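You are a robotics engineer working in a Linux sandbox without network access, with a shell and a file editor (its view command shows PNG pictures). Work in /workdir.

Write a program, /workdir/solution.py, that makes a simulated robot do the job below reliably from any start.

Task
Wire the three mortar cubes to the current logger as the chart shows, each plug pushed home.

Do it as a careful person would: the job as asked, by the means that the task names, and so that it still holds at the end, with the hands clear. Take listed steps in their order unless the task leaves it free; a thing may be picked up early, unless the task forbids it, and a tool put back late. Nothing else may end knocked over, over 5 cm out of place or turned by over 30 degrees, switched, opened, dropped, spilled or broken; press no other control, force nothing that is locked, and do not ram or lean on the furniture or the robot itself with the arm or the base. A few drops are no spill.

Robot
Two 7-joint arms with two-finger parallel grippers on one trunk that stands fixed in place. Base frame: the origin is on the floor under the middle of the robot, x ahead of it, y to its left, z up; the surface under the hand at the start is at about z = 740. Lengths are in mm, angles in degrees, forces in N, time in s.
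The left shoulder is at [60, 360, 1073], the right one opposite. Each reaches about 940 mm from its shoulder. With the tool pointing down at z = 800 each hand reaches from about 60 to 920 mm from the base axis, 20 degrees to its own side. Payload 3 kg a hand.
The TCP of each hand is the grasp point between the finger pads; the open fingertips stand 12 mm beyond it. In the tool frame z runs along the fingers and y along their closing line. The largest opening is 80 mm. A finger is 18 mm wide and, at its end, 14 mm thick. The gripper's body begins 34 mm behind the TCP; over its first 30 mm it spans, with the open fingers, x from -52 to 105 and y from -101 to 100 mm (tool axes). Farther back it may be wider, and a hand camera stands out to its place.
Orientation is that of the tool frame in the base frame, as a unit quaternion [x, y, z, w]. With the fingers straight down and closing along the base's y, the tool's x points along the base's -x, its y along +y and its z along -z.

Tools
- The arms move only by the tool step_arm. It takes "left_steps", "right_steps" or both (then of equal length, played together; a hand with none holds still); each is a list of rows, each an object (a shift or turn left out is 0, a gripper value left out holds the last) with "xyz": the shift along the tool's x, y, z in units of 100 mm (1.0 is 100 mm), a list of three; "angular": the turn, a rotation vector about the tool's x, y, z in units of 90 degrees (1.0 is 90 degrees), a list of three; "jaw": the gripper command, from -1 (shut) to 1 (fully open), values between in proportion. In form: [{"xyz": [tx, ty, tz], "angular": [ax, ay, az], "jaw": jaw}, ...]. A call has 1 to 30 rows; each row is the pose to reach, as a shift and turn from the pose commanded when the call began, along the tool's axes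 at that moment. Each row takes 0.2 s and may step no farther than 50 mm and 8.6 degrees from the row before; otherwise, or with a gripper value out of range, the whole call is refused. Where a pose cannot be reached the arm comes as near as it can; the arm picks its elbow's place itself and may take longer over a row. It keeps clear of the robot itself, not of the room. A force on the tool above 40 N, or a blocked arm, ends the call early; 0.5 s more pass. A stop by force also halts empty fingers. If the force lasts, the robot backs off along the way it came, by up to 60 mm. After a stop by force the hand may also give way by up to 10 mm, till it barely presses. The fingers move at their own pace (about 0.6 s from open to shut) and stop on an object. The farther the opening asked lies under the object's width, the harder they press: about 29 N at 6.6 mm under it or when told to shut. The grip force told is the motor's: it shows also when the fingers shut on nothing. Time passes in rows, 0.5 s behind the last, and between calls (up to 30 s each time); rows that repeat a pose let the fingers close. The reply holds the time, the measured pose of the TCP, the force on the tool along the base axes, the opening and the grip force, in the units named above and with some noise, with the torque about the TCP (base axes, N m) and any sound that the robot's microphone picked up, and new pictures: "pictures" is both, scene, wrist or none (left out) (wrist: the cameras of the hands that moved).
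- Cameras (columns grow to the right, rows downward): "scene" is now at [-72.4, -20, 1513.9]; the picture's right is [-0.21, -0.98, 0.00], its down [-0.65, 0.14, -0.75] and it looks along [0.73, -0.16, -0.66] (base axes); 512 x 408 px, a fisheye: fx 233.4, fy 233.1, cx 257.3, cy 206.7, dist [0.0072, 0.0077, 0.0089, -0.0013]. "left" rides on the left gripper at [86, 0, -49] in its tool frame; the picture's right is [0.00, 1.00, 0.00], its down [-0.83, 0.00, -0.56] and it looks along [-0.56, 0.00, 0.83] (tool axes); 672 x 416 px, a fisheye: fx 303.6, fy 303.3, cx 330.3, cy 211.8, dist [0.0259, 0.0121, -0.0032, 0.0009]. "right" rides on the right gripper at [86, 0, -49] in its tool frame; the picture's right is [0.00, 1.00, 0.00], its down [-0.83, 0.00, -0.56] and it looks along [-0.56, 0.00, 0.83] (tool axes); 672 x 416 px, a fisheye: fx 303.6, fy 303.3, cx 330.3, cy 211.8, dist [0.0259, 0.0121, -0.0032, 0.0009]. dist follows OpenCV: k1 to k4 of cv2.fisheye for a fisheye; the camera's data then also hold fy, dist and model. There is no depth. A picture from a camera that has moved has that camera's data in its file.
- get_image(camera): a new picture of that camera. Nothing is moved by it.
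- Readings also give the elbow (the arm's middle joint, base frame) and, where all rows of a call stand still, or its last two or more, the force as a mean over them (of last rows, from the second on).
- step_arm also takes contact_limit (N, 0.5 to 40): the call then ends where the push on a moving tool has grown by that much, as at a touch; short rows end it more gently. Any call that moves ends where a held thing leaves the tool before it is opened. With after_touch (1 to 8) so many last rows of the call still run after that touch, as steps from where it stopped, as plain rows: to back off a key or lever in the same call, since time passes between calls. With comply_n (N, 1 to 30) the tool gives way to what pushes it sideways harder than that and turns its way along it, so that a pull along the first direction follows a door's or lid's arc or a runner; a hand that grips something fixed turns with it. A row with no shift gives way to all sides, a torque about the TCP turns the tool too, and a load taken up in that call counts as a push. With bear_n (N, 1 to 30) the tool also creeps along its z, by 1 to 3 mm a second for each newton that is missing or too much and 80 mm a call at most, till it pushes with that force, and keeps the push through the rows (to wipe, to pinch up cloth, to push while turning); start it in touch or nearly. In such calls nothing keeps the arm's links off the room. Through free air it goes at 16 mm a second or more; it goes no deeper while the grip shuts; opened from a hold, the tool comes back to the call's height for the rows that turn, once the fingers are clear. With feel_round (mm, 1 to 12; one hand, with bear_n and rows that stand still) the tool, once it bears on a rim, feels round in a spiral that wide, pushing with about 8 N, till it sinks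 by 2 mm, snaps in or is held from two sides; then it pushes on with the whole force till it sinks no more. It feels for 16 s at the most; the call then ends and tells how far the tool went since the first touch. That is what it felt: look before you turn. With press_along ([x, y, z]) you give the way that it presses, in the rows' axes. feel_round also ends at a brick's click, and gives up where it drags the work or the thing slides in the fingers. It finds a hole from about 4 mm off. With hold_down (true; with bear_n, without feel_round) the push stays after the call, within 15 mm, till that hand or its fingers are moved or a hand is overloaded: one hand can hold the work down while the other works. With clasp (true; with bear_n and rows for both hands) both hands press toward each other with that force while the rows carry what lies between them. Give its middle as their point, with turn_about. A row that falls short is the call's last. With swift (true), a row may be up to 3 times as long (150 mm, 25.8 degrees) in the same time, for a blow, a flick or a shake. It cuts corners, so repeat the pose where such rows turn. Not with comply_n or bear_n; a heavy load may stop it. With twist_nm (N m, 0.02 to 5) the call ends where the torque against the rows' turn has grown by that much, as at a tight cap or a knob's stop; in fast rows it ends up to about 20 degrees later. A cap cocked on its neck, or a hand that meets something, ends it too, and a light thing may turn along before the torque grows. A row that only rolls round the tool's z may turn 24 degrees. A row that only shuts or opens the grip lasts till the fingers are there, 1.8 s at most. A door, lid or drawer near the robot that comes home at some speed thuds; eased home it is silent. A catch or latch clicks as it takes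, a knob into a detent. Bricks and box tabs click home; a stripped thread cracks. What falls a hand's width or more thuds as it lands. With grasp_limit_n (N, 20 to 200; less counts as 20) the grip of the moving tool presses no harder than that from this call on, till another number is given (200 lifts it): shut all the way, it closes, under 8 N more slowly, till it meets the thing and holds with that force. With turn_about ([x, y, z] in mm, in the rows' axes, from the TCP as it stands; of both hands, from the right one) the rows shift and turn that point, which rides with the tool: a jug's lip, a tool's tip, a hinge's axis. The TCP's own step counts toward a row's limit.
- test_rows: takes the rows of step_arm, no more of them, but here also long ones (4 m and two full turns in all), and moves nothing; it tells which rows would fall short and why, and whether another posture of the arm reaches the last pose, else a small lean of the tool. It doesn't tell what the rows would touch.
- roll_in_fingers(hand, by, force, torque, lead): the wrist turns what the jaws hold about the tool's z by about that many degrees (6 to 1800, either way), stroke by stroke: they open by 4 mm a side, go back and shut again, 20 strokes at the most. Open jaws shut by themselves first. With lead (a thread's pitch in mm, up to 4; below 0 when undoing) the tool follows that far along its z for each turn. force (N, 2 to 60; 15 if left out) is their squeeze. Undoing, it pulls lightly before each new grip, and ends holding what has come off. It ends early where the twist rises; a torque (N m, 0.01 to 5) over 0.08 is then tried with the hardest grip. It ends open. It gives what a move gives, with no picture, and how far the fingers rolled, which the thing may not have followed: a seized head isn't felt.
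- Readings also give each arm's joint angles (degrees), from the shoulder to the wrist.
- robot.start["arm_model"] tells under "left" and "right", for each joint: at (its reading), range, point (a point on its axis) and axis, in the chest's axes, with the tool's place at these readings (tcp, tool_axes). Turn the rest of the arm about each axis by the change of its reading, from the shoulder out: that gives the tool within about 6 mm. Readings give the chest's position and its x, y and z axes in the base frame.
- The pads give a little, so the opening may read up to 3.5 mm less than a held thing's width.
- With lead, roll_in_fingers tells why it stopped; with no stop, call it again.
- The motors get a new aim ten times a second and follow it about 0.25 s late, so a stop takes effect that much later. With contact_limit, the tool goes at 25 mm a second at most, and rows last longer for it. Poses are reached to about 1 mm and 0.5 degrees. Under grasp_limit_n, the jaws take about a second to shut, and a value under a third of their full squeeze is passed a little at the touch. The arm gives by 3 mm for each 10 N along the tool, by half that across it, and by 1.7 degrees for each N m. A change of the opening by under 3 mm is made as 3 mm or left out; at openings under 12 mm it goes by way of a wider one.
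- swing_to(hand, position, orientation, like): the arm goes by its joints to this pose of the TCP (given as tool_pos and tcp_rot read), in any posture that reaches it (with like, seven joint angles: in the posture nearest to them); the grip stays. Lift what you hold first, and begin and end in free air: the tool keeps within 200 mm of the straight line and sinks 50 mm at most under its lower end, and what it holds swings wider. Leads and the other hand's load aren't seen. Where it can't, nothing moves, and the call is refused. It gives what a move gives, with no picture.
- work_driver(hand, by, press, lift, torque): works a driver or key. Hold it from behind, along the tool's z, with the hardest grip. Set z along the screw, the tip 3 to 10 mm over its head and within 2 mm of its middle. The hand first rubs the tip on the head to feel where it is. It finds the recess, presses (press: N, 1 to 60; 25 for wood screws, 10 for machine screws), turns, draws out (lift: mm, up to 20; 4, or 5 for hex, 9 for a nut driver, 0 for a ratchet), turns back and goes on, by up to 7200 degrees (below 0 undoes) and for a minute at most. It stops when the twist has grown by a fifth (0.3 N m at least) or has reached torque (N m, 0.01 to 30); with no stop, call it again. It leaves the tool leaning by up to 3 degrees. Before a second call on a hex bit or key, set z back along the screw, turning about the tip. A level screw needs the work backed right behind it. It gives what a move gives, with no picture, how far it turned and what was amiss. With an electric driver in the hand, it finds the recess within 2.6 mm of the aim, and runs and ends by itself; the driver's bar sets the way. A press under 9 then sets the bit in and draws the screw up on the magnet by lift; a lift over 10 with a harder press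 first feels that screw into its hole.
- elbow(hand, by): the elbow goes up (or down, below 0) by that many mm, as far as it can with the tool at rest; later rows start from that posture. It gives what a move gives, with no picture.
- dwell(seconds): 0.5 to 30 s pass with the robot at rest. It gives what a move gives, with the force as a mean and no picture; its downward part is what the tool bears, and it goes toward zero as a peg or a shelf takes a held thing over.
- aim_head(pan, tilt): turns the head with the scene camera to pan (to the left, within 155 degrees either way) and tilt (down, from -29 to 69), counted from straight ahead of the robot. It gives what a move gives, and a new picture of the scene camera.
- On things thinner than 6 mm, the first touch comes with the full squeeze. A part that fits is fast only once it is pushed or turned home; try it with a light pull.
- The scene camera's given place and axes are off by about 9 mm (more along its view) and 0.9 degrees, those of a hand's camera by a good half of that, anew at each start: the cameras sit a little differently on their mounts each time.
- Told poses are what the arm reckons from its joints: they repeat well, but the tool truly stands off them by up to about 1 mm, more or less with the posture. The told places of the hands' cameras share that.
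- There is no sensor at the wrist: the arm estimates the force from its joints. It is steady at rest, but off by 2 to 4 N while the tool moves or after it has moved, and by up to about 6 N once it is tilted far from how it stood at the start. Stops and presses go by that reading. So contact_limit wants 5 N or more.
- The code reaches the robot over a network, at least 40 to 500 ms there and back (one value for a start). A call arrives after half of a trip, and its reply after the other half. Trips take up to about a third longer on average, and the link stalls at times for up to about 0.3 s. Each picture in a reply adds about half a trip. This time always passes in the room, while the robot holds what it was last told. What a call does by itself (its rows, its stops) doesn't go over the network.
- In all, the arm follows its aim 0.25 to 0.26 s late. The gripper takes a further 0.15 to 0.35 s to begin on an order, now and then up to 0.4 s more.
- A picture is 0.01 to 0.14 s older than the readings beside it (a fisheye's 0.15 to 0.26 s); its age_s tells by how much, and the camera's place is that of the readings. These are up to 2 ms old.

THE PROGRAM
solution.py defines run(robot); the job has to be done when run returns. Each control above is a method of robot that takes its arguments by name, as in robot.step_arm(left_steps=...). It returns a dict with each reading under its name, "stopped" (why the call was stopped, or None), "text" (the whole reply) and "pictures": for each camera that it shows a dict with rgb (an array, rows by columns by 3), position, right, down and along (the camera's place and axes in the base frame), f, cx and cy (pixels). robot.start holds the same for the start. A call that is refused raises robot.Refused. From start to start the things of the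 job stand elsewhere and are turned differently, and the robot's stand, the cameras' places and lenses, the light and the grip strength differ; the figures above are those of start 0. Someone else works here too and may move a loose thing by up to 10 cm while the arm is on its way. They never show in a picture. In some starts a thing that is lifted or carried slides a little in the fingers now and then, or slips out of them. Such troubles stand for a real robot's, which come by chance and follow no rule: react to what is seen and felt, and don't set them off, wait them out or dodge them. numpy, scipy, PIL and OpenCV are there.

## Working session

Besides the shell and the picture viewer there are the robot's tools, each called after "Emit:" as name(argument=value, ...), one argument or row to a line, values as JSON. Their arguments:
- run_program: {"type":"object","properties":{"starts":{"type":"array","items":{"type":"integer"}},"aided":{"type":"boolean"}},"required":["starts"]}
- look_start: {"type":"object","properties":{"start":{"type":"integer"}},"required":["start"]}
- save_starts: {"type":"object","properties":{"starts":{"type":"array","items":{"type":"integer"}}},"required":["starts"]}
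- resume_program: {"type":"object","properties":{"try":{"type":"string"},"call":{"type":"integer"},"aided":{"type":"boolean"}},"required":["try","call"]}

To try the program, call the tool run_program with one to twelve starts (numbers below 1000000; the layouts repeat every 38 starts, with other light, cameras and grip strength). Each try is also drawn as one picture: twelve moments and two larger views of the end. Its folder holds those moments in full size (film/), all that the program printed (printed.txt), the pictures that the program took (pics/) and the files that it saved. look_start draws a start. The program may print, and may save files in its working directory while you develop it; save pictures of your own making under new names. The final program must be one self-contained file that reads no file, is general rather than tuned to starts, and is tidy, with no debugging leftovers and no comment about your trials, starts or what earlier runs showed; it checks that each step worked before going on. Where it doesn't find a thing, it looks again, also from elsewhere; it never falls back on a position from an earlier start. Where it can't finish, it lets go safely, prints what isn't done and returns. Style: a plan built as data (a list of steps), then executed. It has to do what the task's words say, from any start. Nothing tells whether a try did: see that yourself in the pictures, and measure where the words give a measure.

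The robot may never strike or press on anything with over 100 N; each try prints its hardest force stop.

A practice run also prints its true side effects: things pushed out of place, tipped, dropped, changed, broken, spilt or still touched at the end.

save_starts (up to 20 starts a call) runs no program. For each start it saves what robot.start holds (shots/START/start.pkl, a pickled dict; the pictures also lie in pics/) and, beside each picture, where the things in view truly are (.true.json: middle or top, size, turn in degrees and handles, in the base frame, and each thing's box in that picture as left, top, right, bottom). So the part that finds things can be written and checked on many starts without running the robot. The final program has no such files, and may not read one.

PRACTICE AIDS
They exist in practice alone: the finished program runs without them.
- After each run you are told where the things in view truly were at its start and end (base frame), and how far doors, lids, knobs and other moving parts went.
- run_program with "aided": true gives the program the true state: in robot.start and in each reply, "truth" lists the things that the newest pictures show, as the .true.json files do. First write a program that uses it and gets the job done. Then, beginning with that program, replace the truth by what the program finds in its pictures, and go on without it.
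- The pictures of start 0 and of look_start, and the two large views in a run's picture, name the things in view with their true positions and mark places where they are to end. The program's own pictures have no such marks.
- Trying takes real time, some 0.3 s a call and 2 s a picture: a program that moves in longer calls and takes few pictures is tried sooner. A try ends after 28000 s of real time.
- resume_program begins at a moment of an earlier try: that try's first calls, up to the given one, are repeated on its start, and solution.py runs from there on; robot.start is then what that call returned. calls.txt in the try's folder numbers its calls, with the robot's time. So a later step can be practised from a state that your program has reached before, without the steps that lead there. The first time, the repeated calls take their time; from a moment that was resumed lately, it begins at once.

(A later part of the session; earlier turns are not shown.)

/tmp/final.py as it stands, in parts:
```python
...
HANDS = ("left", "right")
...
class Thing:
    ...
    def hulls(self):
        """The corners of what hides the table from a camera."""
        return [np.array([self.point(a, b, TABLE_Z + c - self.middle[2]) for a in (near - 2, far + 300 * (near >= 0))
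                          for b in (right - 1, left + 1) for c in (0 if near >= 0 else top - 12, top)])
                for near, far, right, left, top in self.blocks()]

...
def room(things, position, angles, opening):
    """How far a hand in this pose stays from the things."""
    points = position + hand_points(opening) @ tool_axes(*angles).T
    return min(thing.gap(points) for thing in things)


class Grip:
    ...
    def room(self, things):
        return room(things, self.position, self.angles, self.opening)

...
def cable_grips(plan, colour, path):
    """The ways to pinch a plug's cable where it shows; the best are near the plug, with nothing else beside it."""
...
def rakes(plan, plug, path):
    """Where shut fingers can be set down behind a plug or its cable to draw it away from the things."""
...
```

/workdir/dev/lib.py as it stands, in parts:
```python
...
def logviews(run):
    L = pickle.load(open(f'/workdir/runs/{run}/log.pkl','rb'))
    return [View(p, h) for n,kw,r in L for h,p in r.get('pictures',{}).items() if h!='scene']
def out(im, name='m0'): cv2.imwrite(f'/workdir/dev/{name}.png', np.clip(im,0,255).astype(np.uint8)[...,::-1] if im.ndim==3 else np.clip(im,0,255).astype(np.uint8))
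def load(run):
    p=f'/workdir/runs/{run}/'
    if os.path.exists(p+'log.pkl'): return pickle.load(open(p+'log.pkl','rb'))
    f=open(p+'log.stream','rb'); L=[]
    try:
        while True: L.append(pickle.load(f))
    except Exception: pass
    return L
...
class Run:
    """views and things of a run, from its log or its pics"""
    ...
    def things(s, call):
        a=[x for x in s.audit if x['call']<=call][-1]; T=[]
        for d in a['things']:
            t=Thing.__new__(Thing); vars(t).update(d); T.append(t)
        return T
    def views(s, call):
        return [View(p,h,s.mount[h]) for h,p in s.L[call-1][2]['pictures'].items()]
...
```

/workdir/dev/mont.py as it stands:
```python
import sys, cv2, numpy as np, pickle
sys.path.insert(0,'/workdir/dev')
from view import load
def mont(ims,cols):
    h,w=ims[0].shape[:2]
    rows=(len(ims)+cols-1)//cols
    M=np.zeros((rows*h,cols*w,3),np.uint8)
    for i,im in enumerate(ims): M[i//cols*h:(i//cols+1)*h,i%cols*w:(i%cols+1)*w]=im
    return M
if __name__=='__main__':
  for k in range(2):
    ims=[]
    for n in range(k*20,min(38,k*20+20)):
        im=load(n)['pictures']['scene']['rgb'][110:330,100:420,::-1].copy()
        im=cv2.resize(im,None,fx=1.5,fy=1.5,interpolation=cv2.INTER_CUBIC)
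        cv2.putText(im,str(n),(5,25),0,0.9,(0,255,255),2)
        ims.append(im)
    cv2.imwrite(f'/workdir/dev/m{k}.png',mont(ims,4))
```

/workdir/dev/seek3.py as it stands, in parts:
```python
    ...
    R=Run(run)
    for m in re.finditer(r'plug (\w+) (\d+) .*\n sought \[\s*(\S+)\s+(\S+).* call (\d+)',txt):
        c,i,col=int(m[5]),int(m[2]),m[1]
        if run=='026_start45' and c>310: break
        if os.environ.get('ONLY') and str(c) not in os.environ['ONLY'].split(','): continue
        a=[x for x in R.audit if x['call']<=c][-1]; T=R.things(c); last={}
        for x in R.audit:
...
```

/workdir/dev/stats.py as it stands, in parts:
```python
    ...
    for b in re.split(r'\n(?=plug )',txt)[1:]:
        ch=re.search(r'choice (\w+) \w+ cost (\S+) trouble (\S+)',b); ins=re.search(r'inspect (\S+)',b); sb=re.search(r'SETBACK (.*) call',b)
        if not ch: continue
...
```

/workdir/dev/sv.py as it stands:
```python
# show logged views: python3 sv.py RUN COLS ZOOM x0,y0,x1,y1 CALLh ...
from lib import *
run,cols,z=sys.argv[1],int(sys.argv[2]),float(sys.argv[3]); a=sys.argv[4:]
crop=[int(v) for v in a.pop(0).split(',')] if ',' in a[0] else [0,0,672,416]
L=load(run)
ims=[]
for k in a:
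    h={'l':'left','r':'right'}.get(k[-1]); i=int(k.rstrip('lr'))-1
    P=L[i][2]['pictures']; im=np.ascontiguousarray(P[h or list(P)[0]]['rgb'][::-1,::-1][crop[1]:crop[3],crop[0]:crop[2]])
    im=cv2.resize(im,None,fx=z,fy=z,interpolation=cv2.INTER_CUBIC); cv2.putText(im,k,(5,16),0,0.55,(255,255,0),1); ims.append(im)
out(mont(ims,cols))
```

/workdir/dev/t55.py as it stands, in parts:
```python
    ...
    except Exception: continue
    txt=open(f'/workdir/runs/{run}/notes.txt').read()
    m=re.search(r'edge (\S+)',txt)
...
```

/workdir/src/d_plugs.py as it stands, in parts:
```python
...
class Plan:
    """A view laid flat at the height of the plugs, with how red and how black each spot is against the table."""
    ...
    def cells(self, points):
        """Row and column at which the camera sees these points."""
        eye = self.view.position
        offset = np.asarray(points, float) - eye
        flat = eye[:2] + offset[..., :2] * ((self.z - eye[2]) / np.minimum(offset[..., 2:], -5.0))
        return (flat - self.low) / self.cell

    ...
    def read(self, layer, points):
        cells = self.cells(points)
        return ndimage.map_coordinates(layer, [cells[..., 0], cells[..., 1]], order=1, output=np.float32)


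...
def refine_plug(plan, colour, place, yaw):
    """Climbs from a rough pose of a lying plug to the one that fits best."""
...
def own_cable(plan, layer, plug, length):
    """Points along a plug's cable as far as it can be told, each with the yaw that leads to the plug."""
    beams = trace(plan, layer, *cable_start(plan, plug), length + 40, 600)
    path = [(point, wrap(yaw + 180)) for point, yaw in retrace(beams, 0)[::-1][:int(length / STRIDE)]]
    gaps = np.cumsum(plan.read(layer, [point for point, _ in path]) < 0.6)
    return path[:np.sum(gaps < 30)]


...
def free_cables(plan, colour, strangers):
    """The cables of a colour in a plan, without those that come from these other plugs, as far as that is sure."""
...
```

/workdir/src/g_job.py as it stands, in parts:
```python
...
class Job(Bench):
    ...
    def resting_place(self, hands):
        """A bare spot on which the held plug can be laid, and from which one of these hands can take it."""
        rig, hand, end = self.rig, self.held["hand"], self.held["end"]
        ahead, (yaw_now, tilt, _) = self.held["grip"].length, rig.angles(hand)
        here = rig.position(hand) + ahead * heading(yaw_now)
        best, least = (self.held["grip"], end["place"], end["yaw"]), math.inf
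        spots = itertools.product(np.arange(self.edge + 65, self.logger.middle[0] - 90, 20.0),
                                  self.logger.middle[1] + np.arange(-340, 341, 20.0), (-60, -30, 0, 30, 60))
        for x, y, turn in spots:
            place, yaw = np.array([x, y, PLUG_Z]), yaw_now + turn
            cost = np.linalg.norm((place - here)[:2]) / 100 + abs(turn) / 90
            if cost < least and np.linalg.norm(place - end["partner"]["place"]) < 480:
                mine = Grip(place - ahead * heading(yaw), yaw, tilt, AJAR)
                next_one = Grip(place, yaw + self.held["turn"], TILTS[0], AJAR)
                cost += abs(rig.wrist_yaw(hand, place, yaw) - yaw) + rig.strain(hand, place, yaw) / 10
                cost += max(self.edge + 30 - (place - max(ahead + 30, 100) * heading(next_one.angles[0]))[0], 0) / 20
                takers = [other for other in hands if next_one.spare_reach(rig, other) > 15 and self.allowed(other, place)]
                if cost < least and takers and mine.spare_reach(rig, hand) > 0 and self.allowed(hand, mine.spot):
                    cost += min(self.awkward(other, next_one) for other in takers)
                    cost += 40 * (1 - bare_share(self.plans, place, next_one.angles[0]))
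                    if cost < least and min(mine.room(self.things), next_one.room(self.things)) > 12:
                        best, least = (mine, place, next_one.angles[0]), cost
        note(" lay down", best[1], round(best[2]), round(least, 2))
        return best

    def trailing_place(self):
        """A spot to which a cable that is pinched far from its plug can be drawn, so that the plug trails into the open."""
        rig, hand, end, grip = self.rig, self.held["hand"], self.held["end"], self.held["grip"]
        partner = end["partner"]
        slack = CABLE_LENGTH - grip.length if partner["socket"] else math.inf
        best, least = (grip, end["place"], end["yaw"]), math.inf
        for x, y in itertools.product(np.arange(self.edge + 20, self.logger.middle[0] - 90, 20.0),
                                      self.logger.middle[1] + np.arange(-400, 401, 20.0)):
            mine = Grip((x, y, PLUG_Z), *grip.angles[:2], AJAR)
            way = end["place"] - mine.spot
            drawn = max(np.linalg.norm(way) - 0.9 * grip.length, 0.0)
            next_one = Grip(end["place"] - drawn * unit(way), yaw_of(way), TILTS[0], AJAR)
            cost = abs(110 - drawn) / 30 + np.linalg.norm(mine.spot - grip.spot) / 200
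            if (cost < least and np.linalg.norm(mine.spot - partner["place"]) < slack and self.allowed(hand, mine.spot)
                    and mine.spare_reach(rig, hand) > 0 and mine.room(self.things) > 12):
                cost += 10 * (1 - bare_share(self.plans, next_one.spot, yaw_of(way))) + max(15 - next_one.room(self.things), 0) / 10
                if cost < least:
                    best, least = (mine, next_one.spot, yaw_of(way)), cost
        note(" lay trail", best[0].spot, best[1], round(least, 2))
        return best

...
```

View /workdir/dev/m0.png

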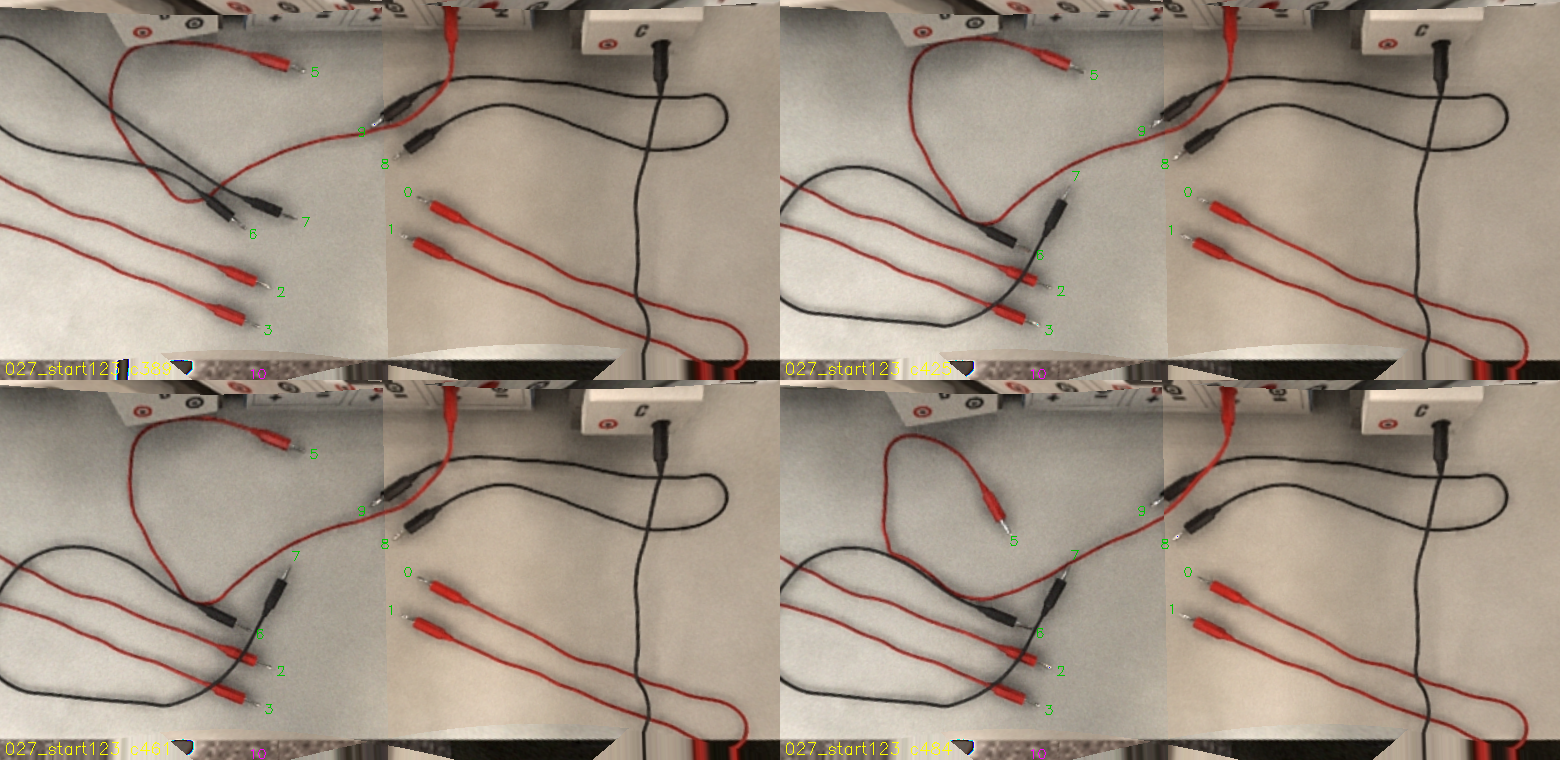

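```bash
cd /workdir/dev && cat > insp.py <<'EOF'
# replays near looks: python3 insp.py RUN:CALL:END ...
from lib import *
ims=[]; cache={}
for arg in sys.argv[1:]:
    run,c,j=arg.split(':'); run=run.replace('_','_start'); c=int(c); j=int(j)
    if run not in cache: cache={run:Run(run)}
    R=cache[run]; a=[x for x in R.audit if x['call']<=c][-1]; T=R.things(c)
    E=[dict(e,socket=e['socket'] and (T[e['socket'][0]],e['socket'][1])) for e in a['ends']]; e=E[j]
    while not R.L[c][2].get('pictures'): c+=1
    v=R.views(c+1)[0]; place=e['place']
    plan=Plan(v,place[:2]-(300,300),place[:2]+(140,300),[h for t in T for h in t.hulls()],0.7)
    f=refine_plug(plan,e['colour'],place,e['yaw']); print(arg,c+1,f); e.update(f)
    S=[o for k,o in enumerate(E) if k not in (j,j^1) and o['colour']==e['colour'] and (o['socket'] or o['seen'])]
    layer=free_cables(plan,e['colour'],S); path=own_cable(plan,layer,e,420.)
    im=np.ascontiguousarray(np.clip(plan.rgb*200/np.percentile(plan.rgb,80),0,255).astype(np.uint8)); im[~plan.table]//=2
    pt=lambda q:tuple(int(t) for t in plan.cells(q)[::-1])
    for q,_ in path[::2]: cv2.circle(im,pt(q),1,(0,255,0),-1)
    for g in cable_grips(plan,e['colour'],path): cv2.circle(im,pt(g.spot),5,(0,0,255) if g.room(T)>4 else (255,0,255),1)
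    rk=rakes(plan,e,path); print(' rakes',len(rk),'best room',max([g.room(T) for g in rk] or [None]))
    for g in rk: cv2.drawMarker(im,pt(g.spot),(0,255,255) if g.room(T)>2 else (255,128,0),0,6)
    ims.append(im[::-1,::-1])
out(mont(ims,2))
EOF
python3 insp.py 027_123:389:5 027_123:425:5 027_126:287:5 027_135:169:7
```

```text
027_123:389:5 391 {'colour': 'red', 'place': array([677.6,  84.7, 745.5]), 'yaw': np.float64(-108.0), 'score': 0.9339689016342163}
 rakes 42 best room -7.140798499298506
027_123:425:5 427 {'colour': 'red', 'place': array([679.2,  84.5, 745.5]), 'yaw': np.float64(-113.0), 'score': 0.9510944485664368}
 rakes 46 best room -4.572531125668863
027_126:287:5 289 {'colour': 'red', 'place': array([653.6,  81.2, 745.5]), 'yaw': np.float64(-147.5), 'score': 0.024724960327148438}
 rakes 38 best room -2.277736192970025
027_135:169:7 171 {'colour': 'black', 'place': array([378.9,  32.5, 745.5]), 'yaw': np.float64(-149.5), 'score': -1.5}
 rakes 26 best room 145.53124708276818
```

View /workdir/dev/m0.png

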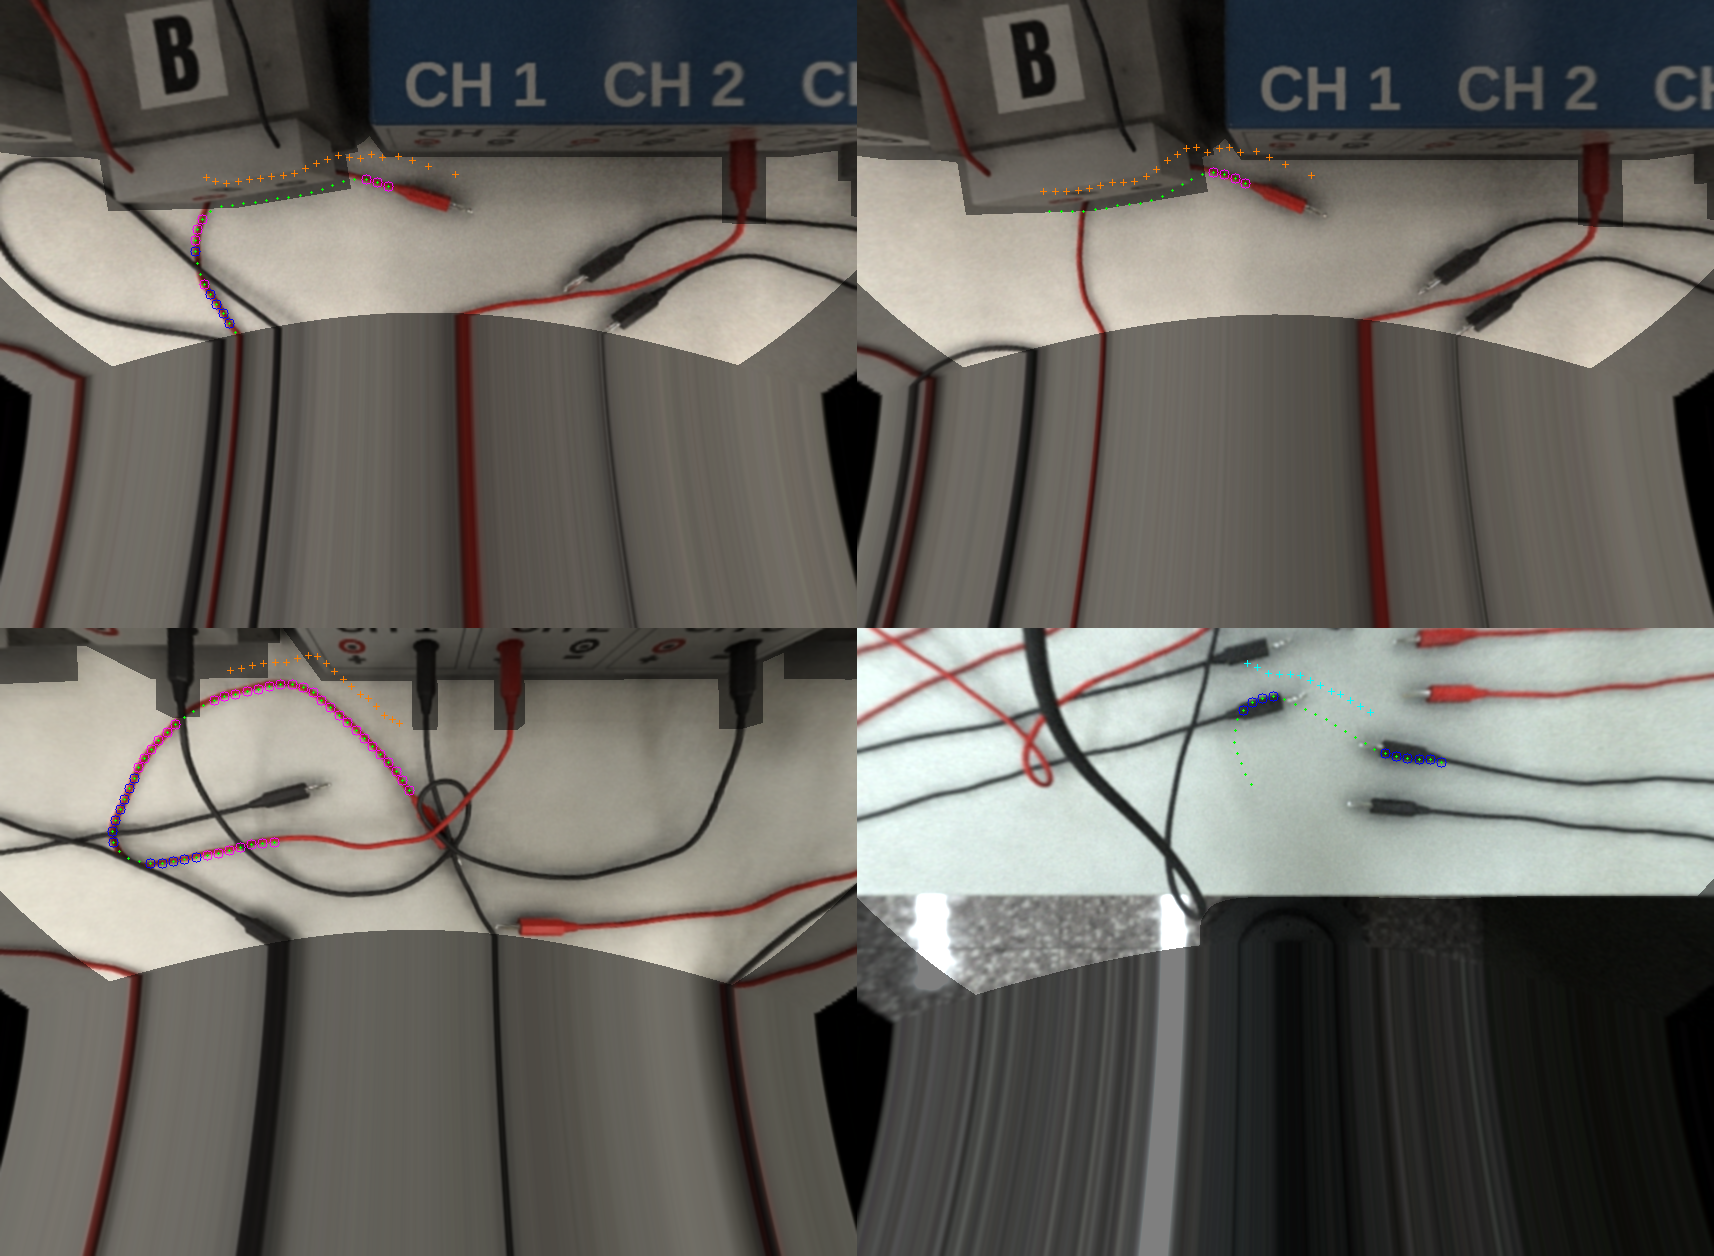

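```bash
cd /workdir/dev && python3 sum.py 027_start135 | cut -c1-150 | sed -n 1,12p; python3 - <<'EOF'
from lib import *
R=Run('027_start135'); prev=None
for c,(n,kw,r) in enumerate(R.L[:200],1):
    if c<120: continue
    tr=r.get('truth') or []
    s=[(t['name'][0]+t['name'].split()[-1][0],[round(v) for v in t['centre']]) for t in tr if 'black' in t['name']][:3]
    if 'left_tool_pos' in r: print(c,n[:5],'L',np.round(r['left_tool_pos']),round(r['left_gripper_width']),'R',np.round(r['right_tool_pos']),round(r['right_gripper_width']),'pic' if r.get('pictures') else '',s if s!=prev else '')
    prev=s
EOF
```

```text
== 027_start135
34s c14 r2>A0 (407,144,-36) plug/l 0.01 h0/-1 F15 S10 L r S5! r
135s c53 r3>L2 (406,121,-115) plug/l 0.01 h2/-1 F11 S2 L!
210s c82 b6>L1 (581,-109,94) rake/l 0.04
249s c99 b6>L1 (525,-116,112) cable/r 0.25 lay
304s c119 b6>L1 (509,-27,110) plug/r 0.0 h-12/4 F15 S1 L!
377s c148 b7>C1 (625,-106,102) cable/r 0.98 lay
435s c169 b7>C1 (375,24,-135) <a plug was not where it had been seen>
449s c175 b7>C1 (409,-1,-135) <a plug was not where it had been seen>
462s c181 b7>C1 (531,-36,-90) rake/l 0.04
498s c198 b7>C1 (487,-40,-82) plug/r 0.0 h-6/2 F30 r S5 L! r
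592s c235 r4>L4 (555,102,-66) plug/l 0.0 h0/-0 F12 S1 L L!
120 swing L [ 390.  400. 1060.] 80 R [ 539. -191. 1000.] 80  [('bl', [431, 222, 742]), ('bp', [461, 31, 746]), ('bp', [499, 41, 746])]
121 step_ L [ 390.  400. 1060.] 80 R [581. -27. 905.] 80 pic 
122 step_ L [ 390.  400. 1060.] 80 R [511. -31. 905.] 22  
123 step_ L [ 390.  400. 1060.] 80 R [510. -32. 814.] 22 pic 
124 step_ L [ 390.  400. 1060.] 80 R [509. -32. 765.] 22  
125 step_ L [ 390.  400. 1060.] 80 R [510. -31. 753.] 22  
126 step_ L [ 390.  400. 1060.] 80 R [509. -33. 753.] 22  
127 step_ L [ 390.  400. 1060.] 80 R [509. -33. 753.] 11  
128 step_ L [ 390.  400. 1060.] 80 R [508. -33. 885.] 11  
129 step_ L [ 390.  400. 1060.] 80 R [561.  10. 905.] 11  
130 step_ L [ 390.  400. 1060.] 80 R [560.  10. 905.] 11 pic 
131 step_ L [ 390.  400. 1060.] 80 R [591.  40. 880.] 11 pic 
132 step_ L [ 390.  400. 1060.] 80 R [591.  41. 788.] 11 pic 
133 step_ L [ 390.  400. 1060.] 80 R [611.  40. 788.] 11  
134 step_ L [ 390.  400. 1060.] 80 R [637.  40. 788.] 11  
135 step_ L [ 390.  400. 1060.] 80 R [637.  40. 787.] 11  
136 step_ L [ 390.  400. 1060.] 80 R [637.  40. 787.] 11  
137 step_ L [ 390.  400. 1060.] 80 R [637.  40. 787.] 22  
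138 step_ L [ 390.  400. 1060.] 80 R [614.  39. 786.] 22  
139 step_ L [ 390.  400. 1060.] 80 R [614.  39. 786.] 2  
140 step_ L [ 390.  400. 1060.] 80 R [615.  40. 785.] 2  
141 step_ L [ 389.  400. 1060.] 80 R [621.  40. 784.] 2  
142 step_ L [ 390.  400. 1060.] 80 R [619.  40. 785.] 22  
143 step_ L [ 390.  400. 1060.] 80 R [633.  37. 832.] 22  
144 step_ L [ 390.  400. 1060.] 80 R [633.  37. 906.] 22  
145 step_ L [ 390.  400. 1060.] 80 R [634.  37. 960.] 22  
146 swing L [ 390.  399. 1060.] 80 R [ 541. -192. 1000.] 22  
147 swing L [ 541.  128. 1000.] 80 R [ 541. -192. 1000.] 22  
148 step_ L [ 541.  128. 1000.] 80 R [ 541. -192. 1000.] 80 pic 
149 swing L [ 390.  400. 1060.] 80 R [ 541. -192. 1000.] 80  
150 step_ L [ 390.  400. 1060.] 80 R [ 696. -106.  904.] 80 pic 
151 step_ L [ 390.  400. 1060.] 80 R [ 578. -239.  905.] 15  
152 step_ L [ 390.  400. 1060.] 80 R [ 578. -240.  812.] 15  
153 step_ L [ 390.  400. 1060.] 80 R [ 578. -240.  765.] 15  
154 step_ L [ 390.  400. 1060.] 80 R [ 578. -239.  752.] 15  
155 step_ L [ 390.  400. 1060.] 80 R [ 578. -239.  752.] 15  
156 step_ L [ 390.  400. 1060.] 80 R [ 578. -239.  752.] 2  
157 step_ L [ 390.  400. 1060.] 80 R [ 578. -239.  885.] 2  
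158 step_ L [ 390.  400. 1060.] 80 R [ 410. -232.  885.] 2  
159 step_ L [ 390.  400. 1060.] 80 R [ 410. -232.  769.] 2  
160 step_ L [ 390.  400. 1060.] 80 R [ 410. -232.  756.] 2  
161 step_ L [ 390.  400. 1060.] 80 R [ 410. -232.  756.] 2  
162 step_ L [ 390.  400. 1060.] 80 R [ 410. -232.  756.] 22  
163 step_ L [ 390.  400. 1060.] 80 R [ 410. -232.  806.] 22  
164 step_ L [ 390.  400. 1060.] 80 R [ 409. -231.  904.] 22  
165 step_ L [ 390.  400. 1060.] 80 R [ 409. -231.  960.] 22  
166 swing L [ 390.  400. 1060.] 80 R [ 541. -192. 1000.] 22  
167 swing L [ 540.  128. 1000.] 80 R [ 540. -191. 1000.] 22  
168 step_ L [ 540.  129. 1000.] 80 R [ 540. -191. 1000.] 80 pic 
169 step_ L [ 581.  199. 1000.] 80 R [ 580. -121.  999.] 80 pic 
170 swing L [ 390.  400. 1060.] 80 R [ 580. -121.  999.] 80  
171 step_ L [ 390.  400. 1060.] 80 R [446.  25. 905.] 80 pic 
172 step_ L [ 390.  400. 1060.] 80 R [447.  24. 960.] 80  [('bl', [431, 222, 742]), ('bp', [459, 31, 746]), ('bp', [499, 41, 746])]
173 swing L [ 390.  400. 1060.] 80 R [ 540. -191. 1000.] 80  
174 swing L [ 541.  128. 1000.] 80 R [ 541. -191. 1000.] 80  
175 step_ L [ 541.  128. 1000.] 80 R [ 540. -192. 1000.] 80 pic 
176 swing L [ 389.  400. 1060.] 80 R [ 540. -191. 1000.] 80  
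177 step_ L [ 389.  400. 1060.] 80 R [481.  -1. 905.] 80 pic 
178 step_ L [ 390.  400. 1060.] 80 R [482.  -1. 960.] 80  
179 swing L [ 390.  399. 1060.] 80 R [ 541. -192. 1000.] 80  
180 swing L [ 541.  129. 1000.] 80 R [ 541. -192. 1000.] 80  
181 step_ L [ 540.  128. 1000.] 80 R [ 541. -192. 1000.] 80 pic 
182 swing L [ 389.  400. 1060.] 80 R [ 540. -192. 1000.] 80  
183 step_ L [ 390.  400. 1060.] 80 R [602. -36. 905.] 80 pic 
184 step_ L [ 390.  400. 1060.] 80 R [603. -36. 960.] 80  
185 swing L [ 390.  400. 1060.] 80 R [ 390. -400. 1060.] 80  
186 swing L [545. -24. 970.] 80 R [ 390. -400. 1060.] 80  
187 step_ L [545. -23. 905.] 0 R [ 390. -400. 1060.] 80  
188 step_ L [545. -24. 814.] 0 R [ 390. -400. 1060.] 80  
189 step_ L [545. -24. 767.] 0 R [ 390. -400. 1060.] 80  
190 step_ L [545. -24. 755.] 0 R [ 390. -400. 1060.] 80  
191 step_ L [545. -24. 756.] 0 R [ 390. -400. 1060.] 80  
192 step_ L [497. -24. 755.] 0 R [ 390. -400. 1060.] 80  
193 step_ L [503. -24. 805.] 0 R [ 390. -400. 1060.] 80  
194 step_ L [503. -24. 905.] 0 R [ 390. -400. 1060.] 80  
195 step_ L [502. -24. 960.] 0 R [ 390. -400. 1060.] 80  
196 swing L [ 540.  129. 1000.] 0 R [ 390. -400. 1060.] 80  
197 swing L [ 540.  128. 1000.] 0 R [ 540. -191. 1000.] 80  
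198 step_ L [ 540.  128. 1000.] 80 R [ 540. -191. 1000.] 80 pic 
199 swing L [ 390.  400. 1060.] 80 R [ 541. -192. 1000.] 80  
200 step_ L [ 390.  400. 1060.] 80 R [560. -40. 904.] 80 pic 
```

```bash
cd /workdir/dev && python3 sv.py 027_start135 2 1 168 171 177 181
```

```text
(no output)
```

View /workdir/dev/m0.png

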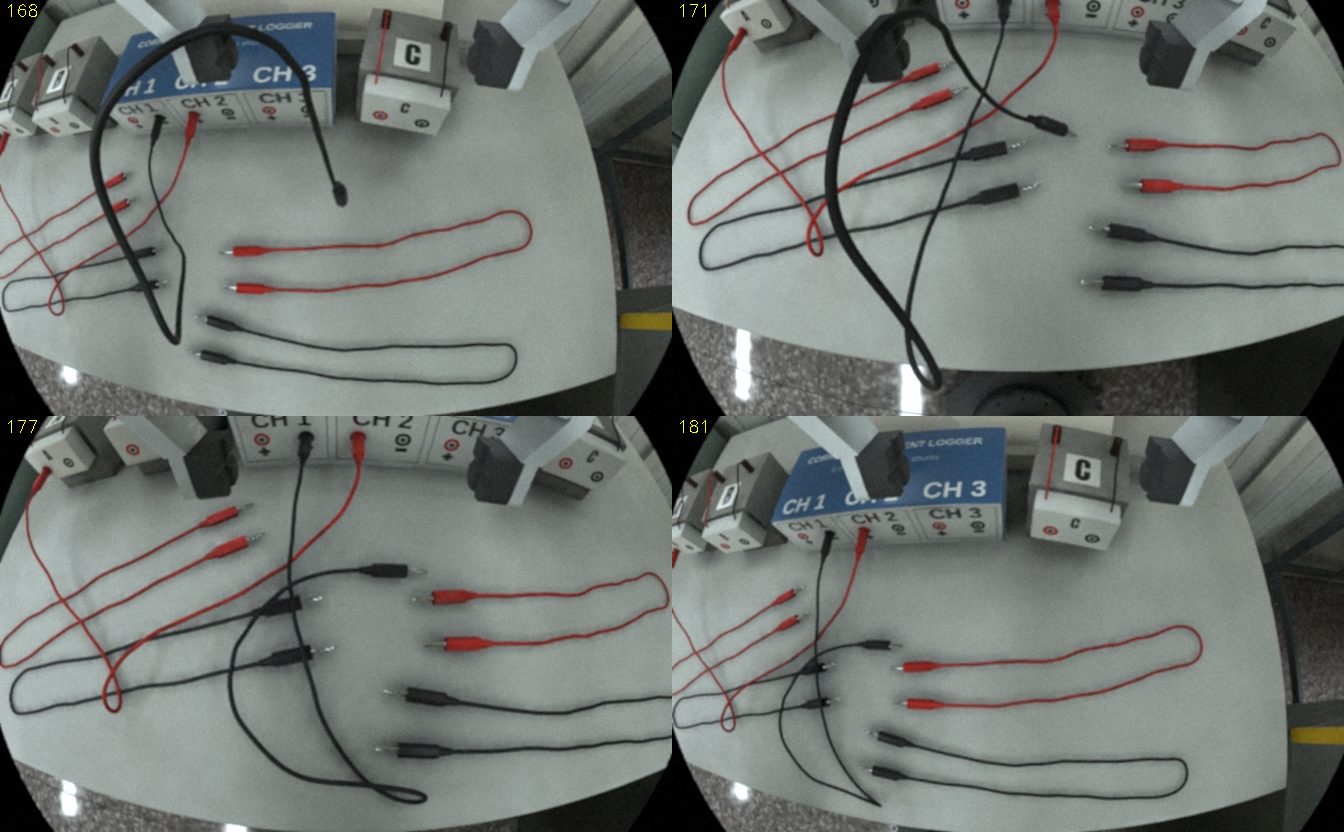

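```bash
cd /workdir/dev && cat > t57.py <<'EOF'
# things that lie over the open fingers in overhead pictures
from lib import *
import re
ims=[]; total=0; kinds=collections.Counter()
for run in sys.argv[1:]:
    L=load(run); txt=open(f'/workdir/runs/{run}/notes.txt').read()
    kinds.update(re.findall(r'choice (\w+)',txt)); kinds['trail']+=txt.count('lay trail'); kinds['laydown']+=txt.count('lay down')
    for hand in HANDS:
        P=[(c,r['pictures'][hand]['rgb']) for c,(n,kw,r) in enumerate(L,1) if hand in r.get('pictures',{}) and r.get(hand+'_gripper_width',0)>78.5 and r[hand+'_tool_pos'][2]>990 and c>12]
        if len(P)<6: continue
        A=np.array([cv2.GaussianBlur(p[290:,:,1].astype(np.float32),(0,0),1.5) for c,p in P]); A/=np.percentile(np.array([p[...,1] for c,p in P]).reshape(len(P),-1),75,axis=1)[:,None,None]
        med=np.median(A,0); mask=np.zeros(med.shape,bool); mask[:,120:560]=True
        mask&=(np.median(np.abs(A-med),0)<0.035)&(med>0.6); mask=ndimage.binary_erosion(mask,iterations=2)
        for (c,p),a in zip(P,A):
            total+=1; n=ndimage.binary_opening((a<0.5*med)&mask,iterations=3).sum()
            if n>120:
                im=cv2.resize(np.ascontiguousarray(p[::-1,::-1][:260]),None,fx=.42,fy=.42); cv2.putText(im,f'{run[:3]}_{run[9:]}:{c} {n}',(2,104),0,0.4,(255,255,0),1); ims.append((n,im))
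print(total,len(ims),kinds)
out(mont([im for n,im in sorted(ims,key=lambda x:-x[0])[:60]],6))
EOF
time python3 t57.py $(ls ../runs | grep -E '^02[3467]_')
```

```text
3517 261 Counter({'plug': 729, 'laydown': 255, 'rake': 198, 'cable': 188, 'move': 89, 'trail': 68})
real	0m29.571s
user	0m25.772s
sys	0m3.296s
```

View /workdir/dev/m0.png

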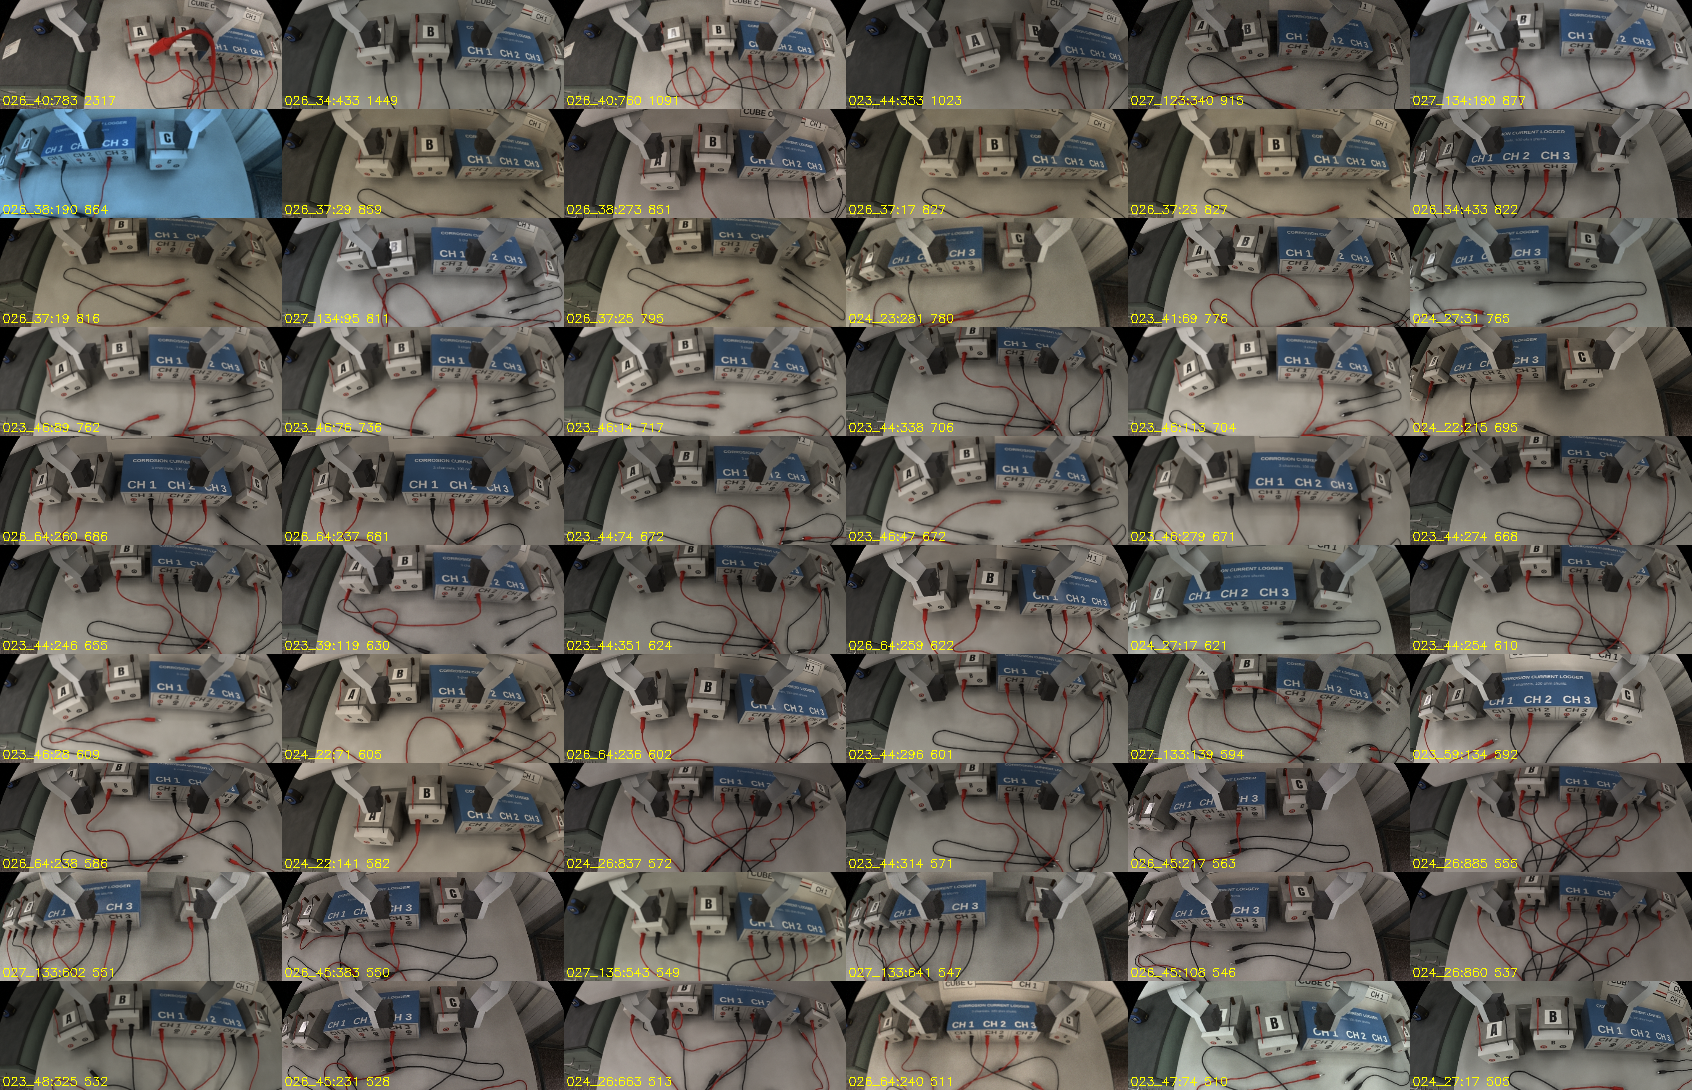

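```bash
cd /workdir/dev && cat > t58.py <<'EOF'
from lib import *
import re
ims=[]
for run in sys.argv[1:]:
    txt=open(f'/workdir/runs/{run}/notes.txt').read(); L=None
    for m in re.finditer(r'call (\d+)\n(?:(?!plug ).*\n)*? choice cable (\w+).*\n draw out (\d+).*\n lay (\w+)',txt):
        L=L or load(run); c0,hand=int(m[1]),m[2]; shut=False
        for c,(n,kw,r) in enumerate(L[c0:],c0+1):
            w=r.get(hand+'_gripper_width',80); shut|=w<11 and r[hand+'_tool_pos'][2]<770
            if shut and w>78 and hand in r.get('pictures',{}):
                p=r['pictures'][hand]['rgb']; p=np.clip(p*(190/np.percentile(p,85)),0,255).astype(np.uint8)
                im=cv2.resize(np.ascontiguousarray(p[::-1,::-1][:170,100:572]),None,fx=.36,fy=.36,interpolation=cv2.INTER_AREA); cv2.putText(im,f'{run[1:3]}_{run[9:]}:{c} {m[3]}',(2,58),0,0.35,(255,255,0),1); ims.append(im); break
print(len(ims)); out(mont(ims,10))
EOF
python3 t58.py $(ls ../runs | grep -E '^02[3467]_')
```

```text
152
```

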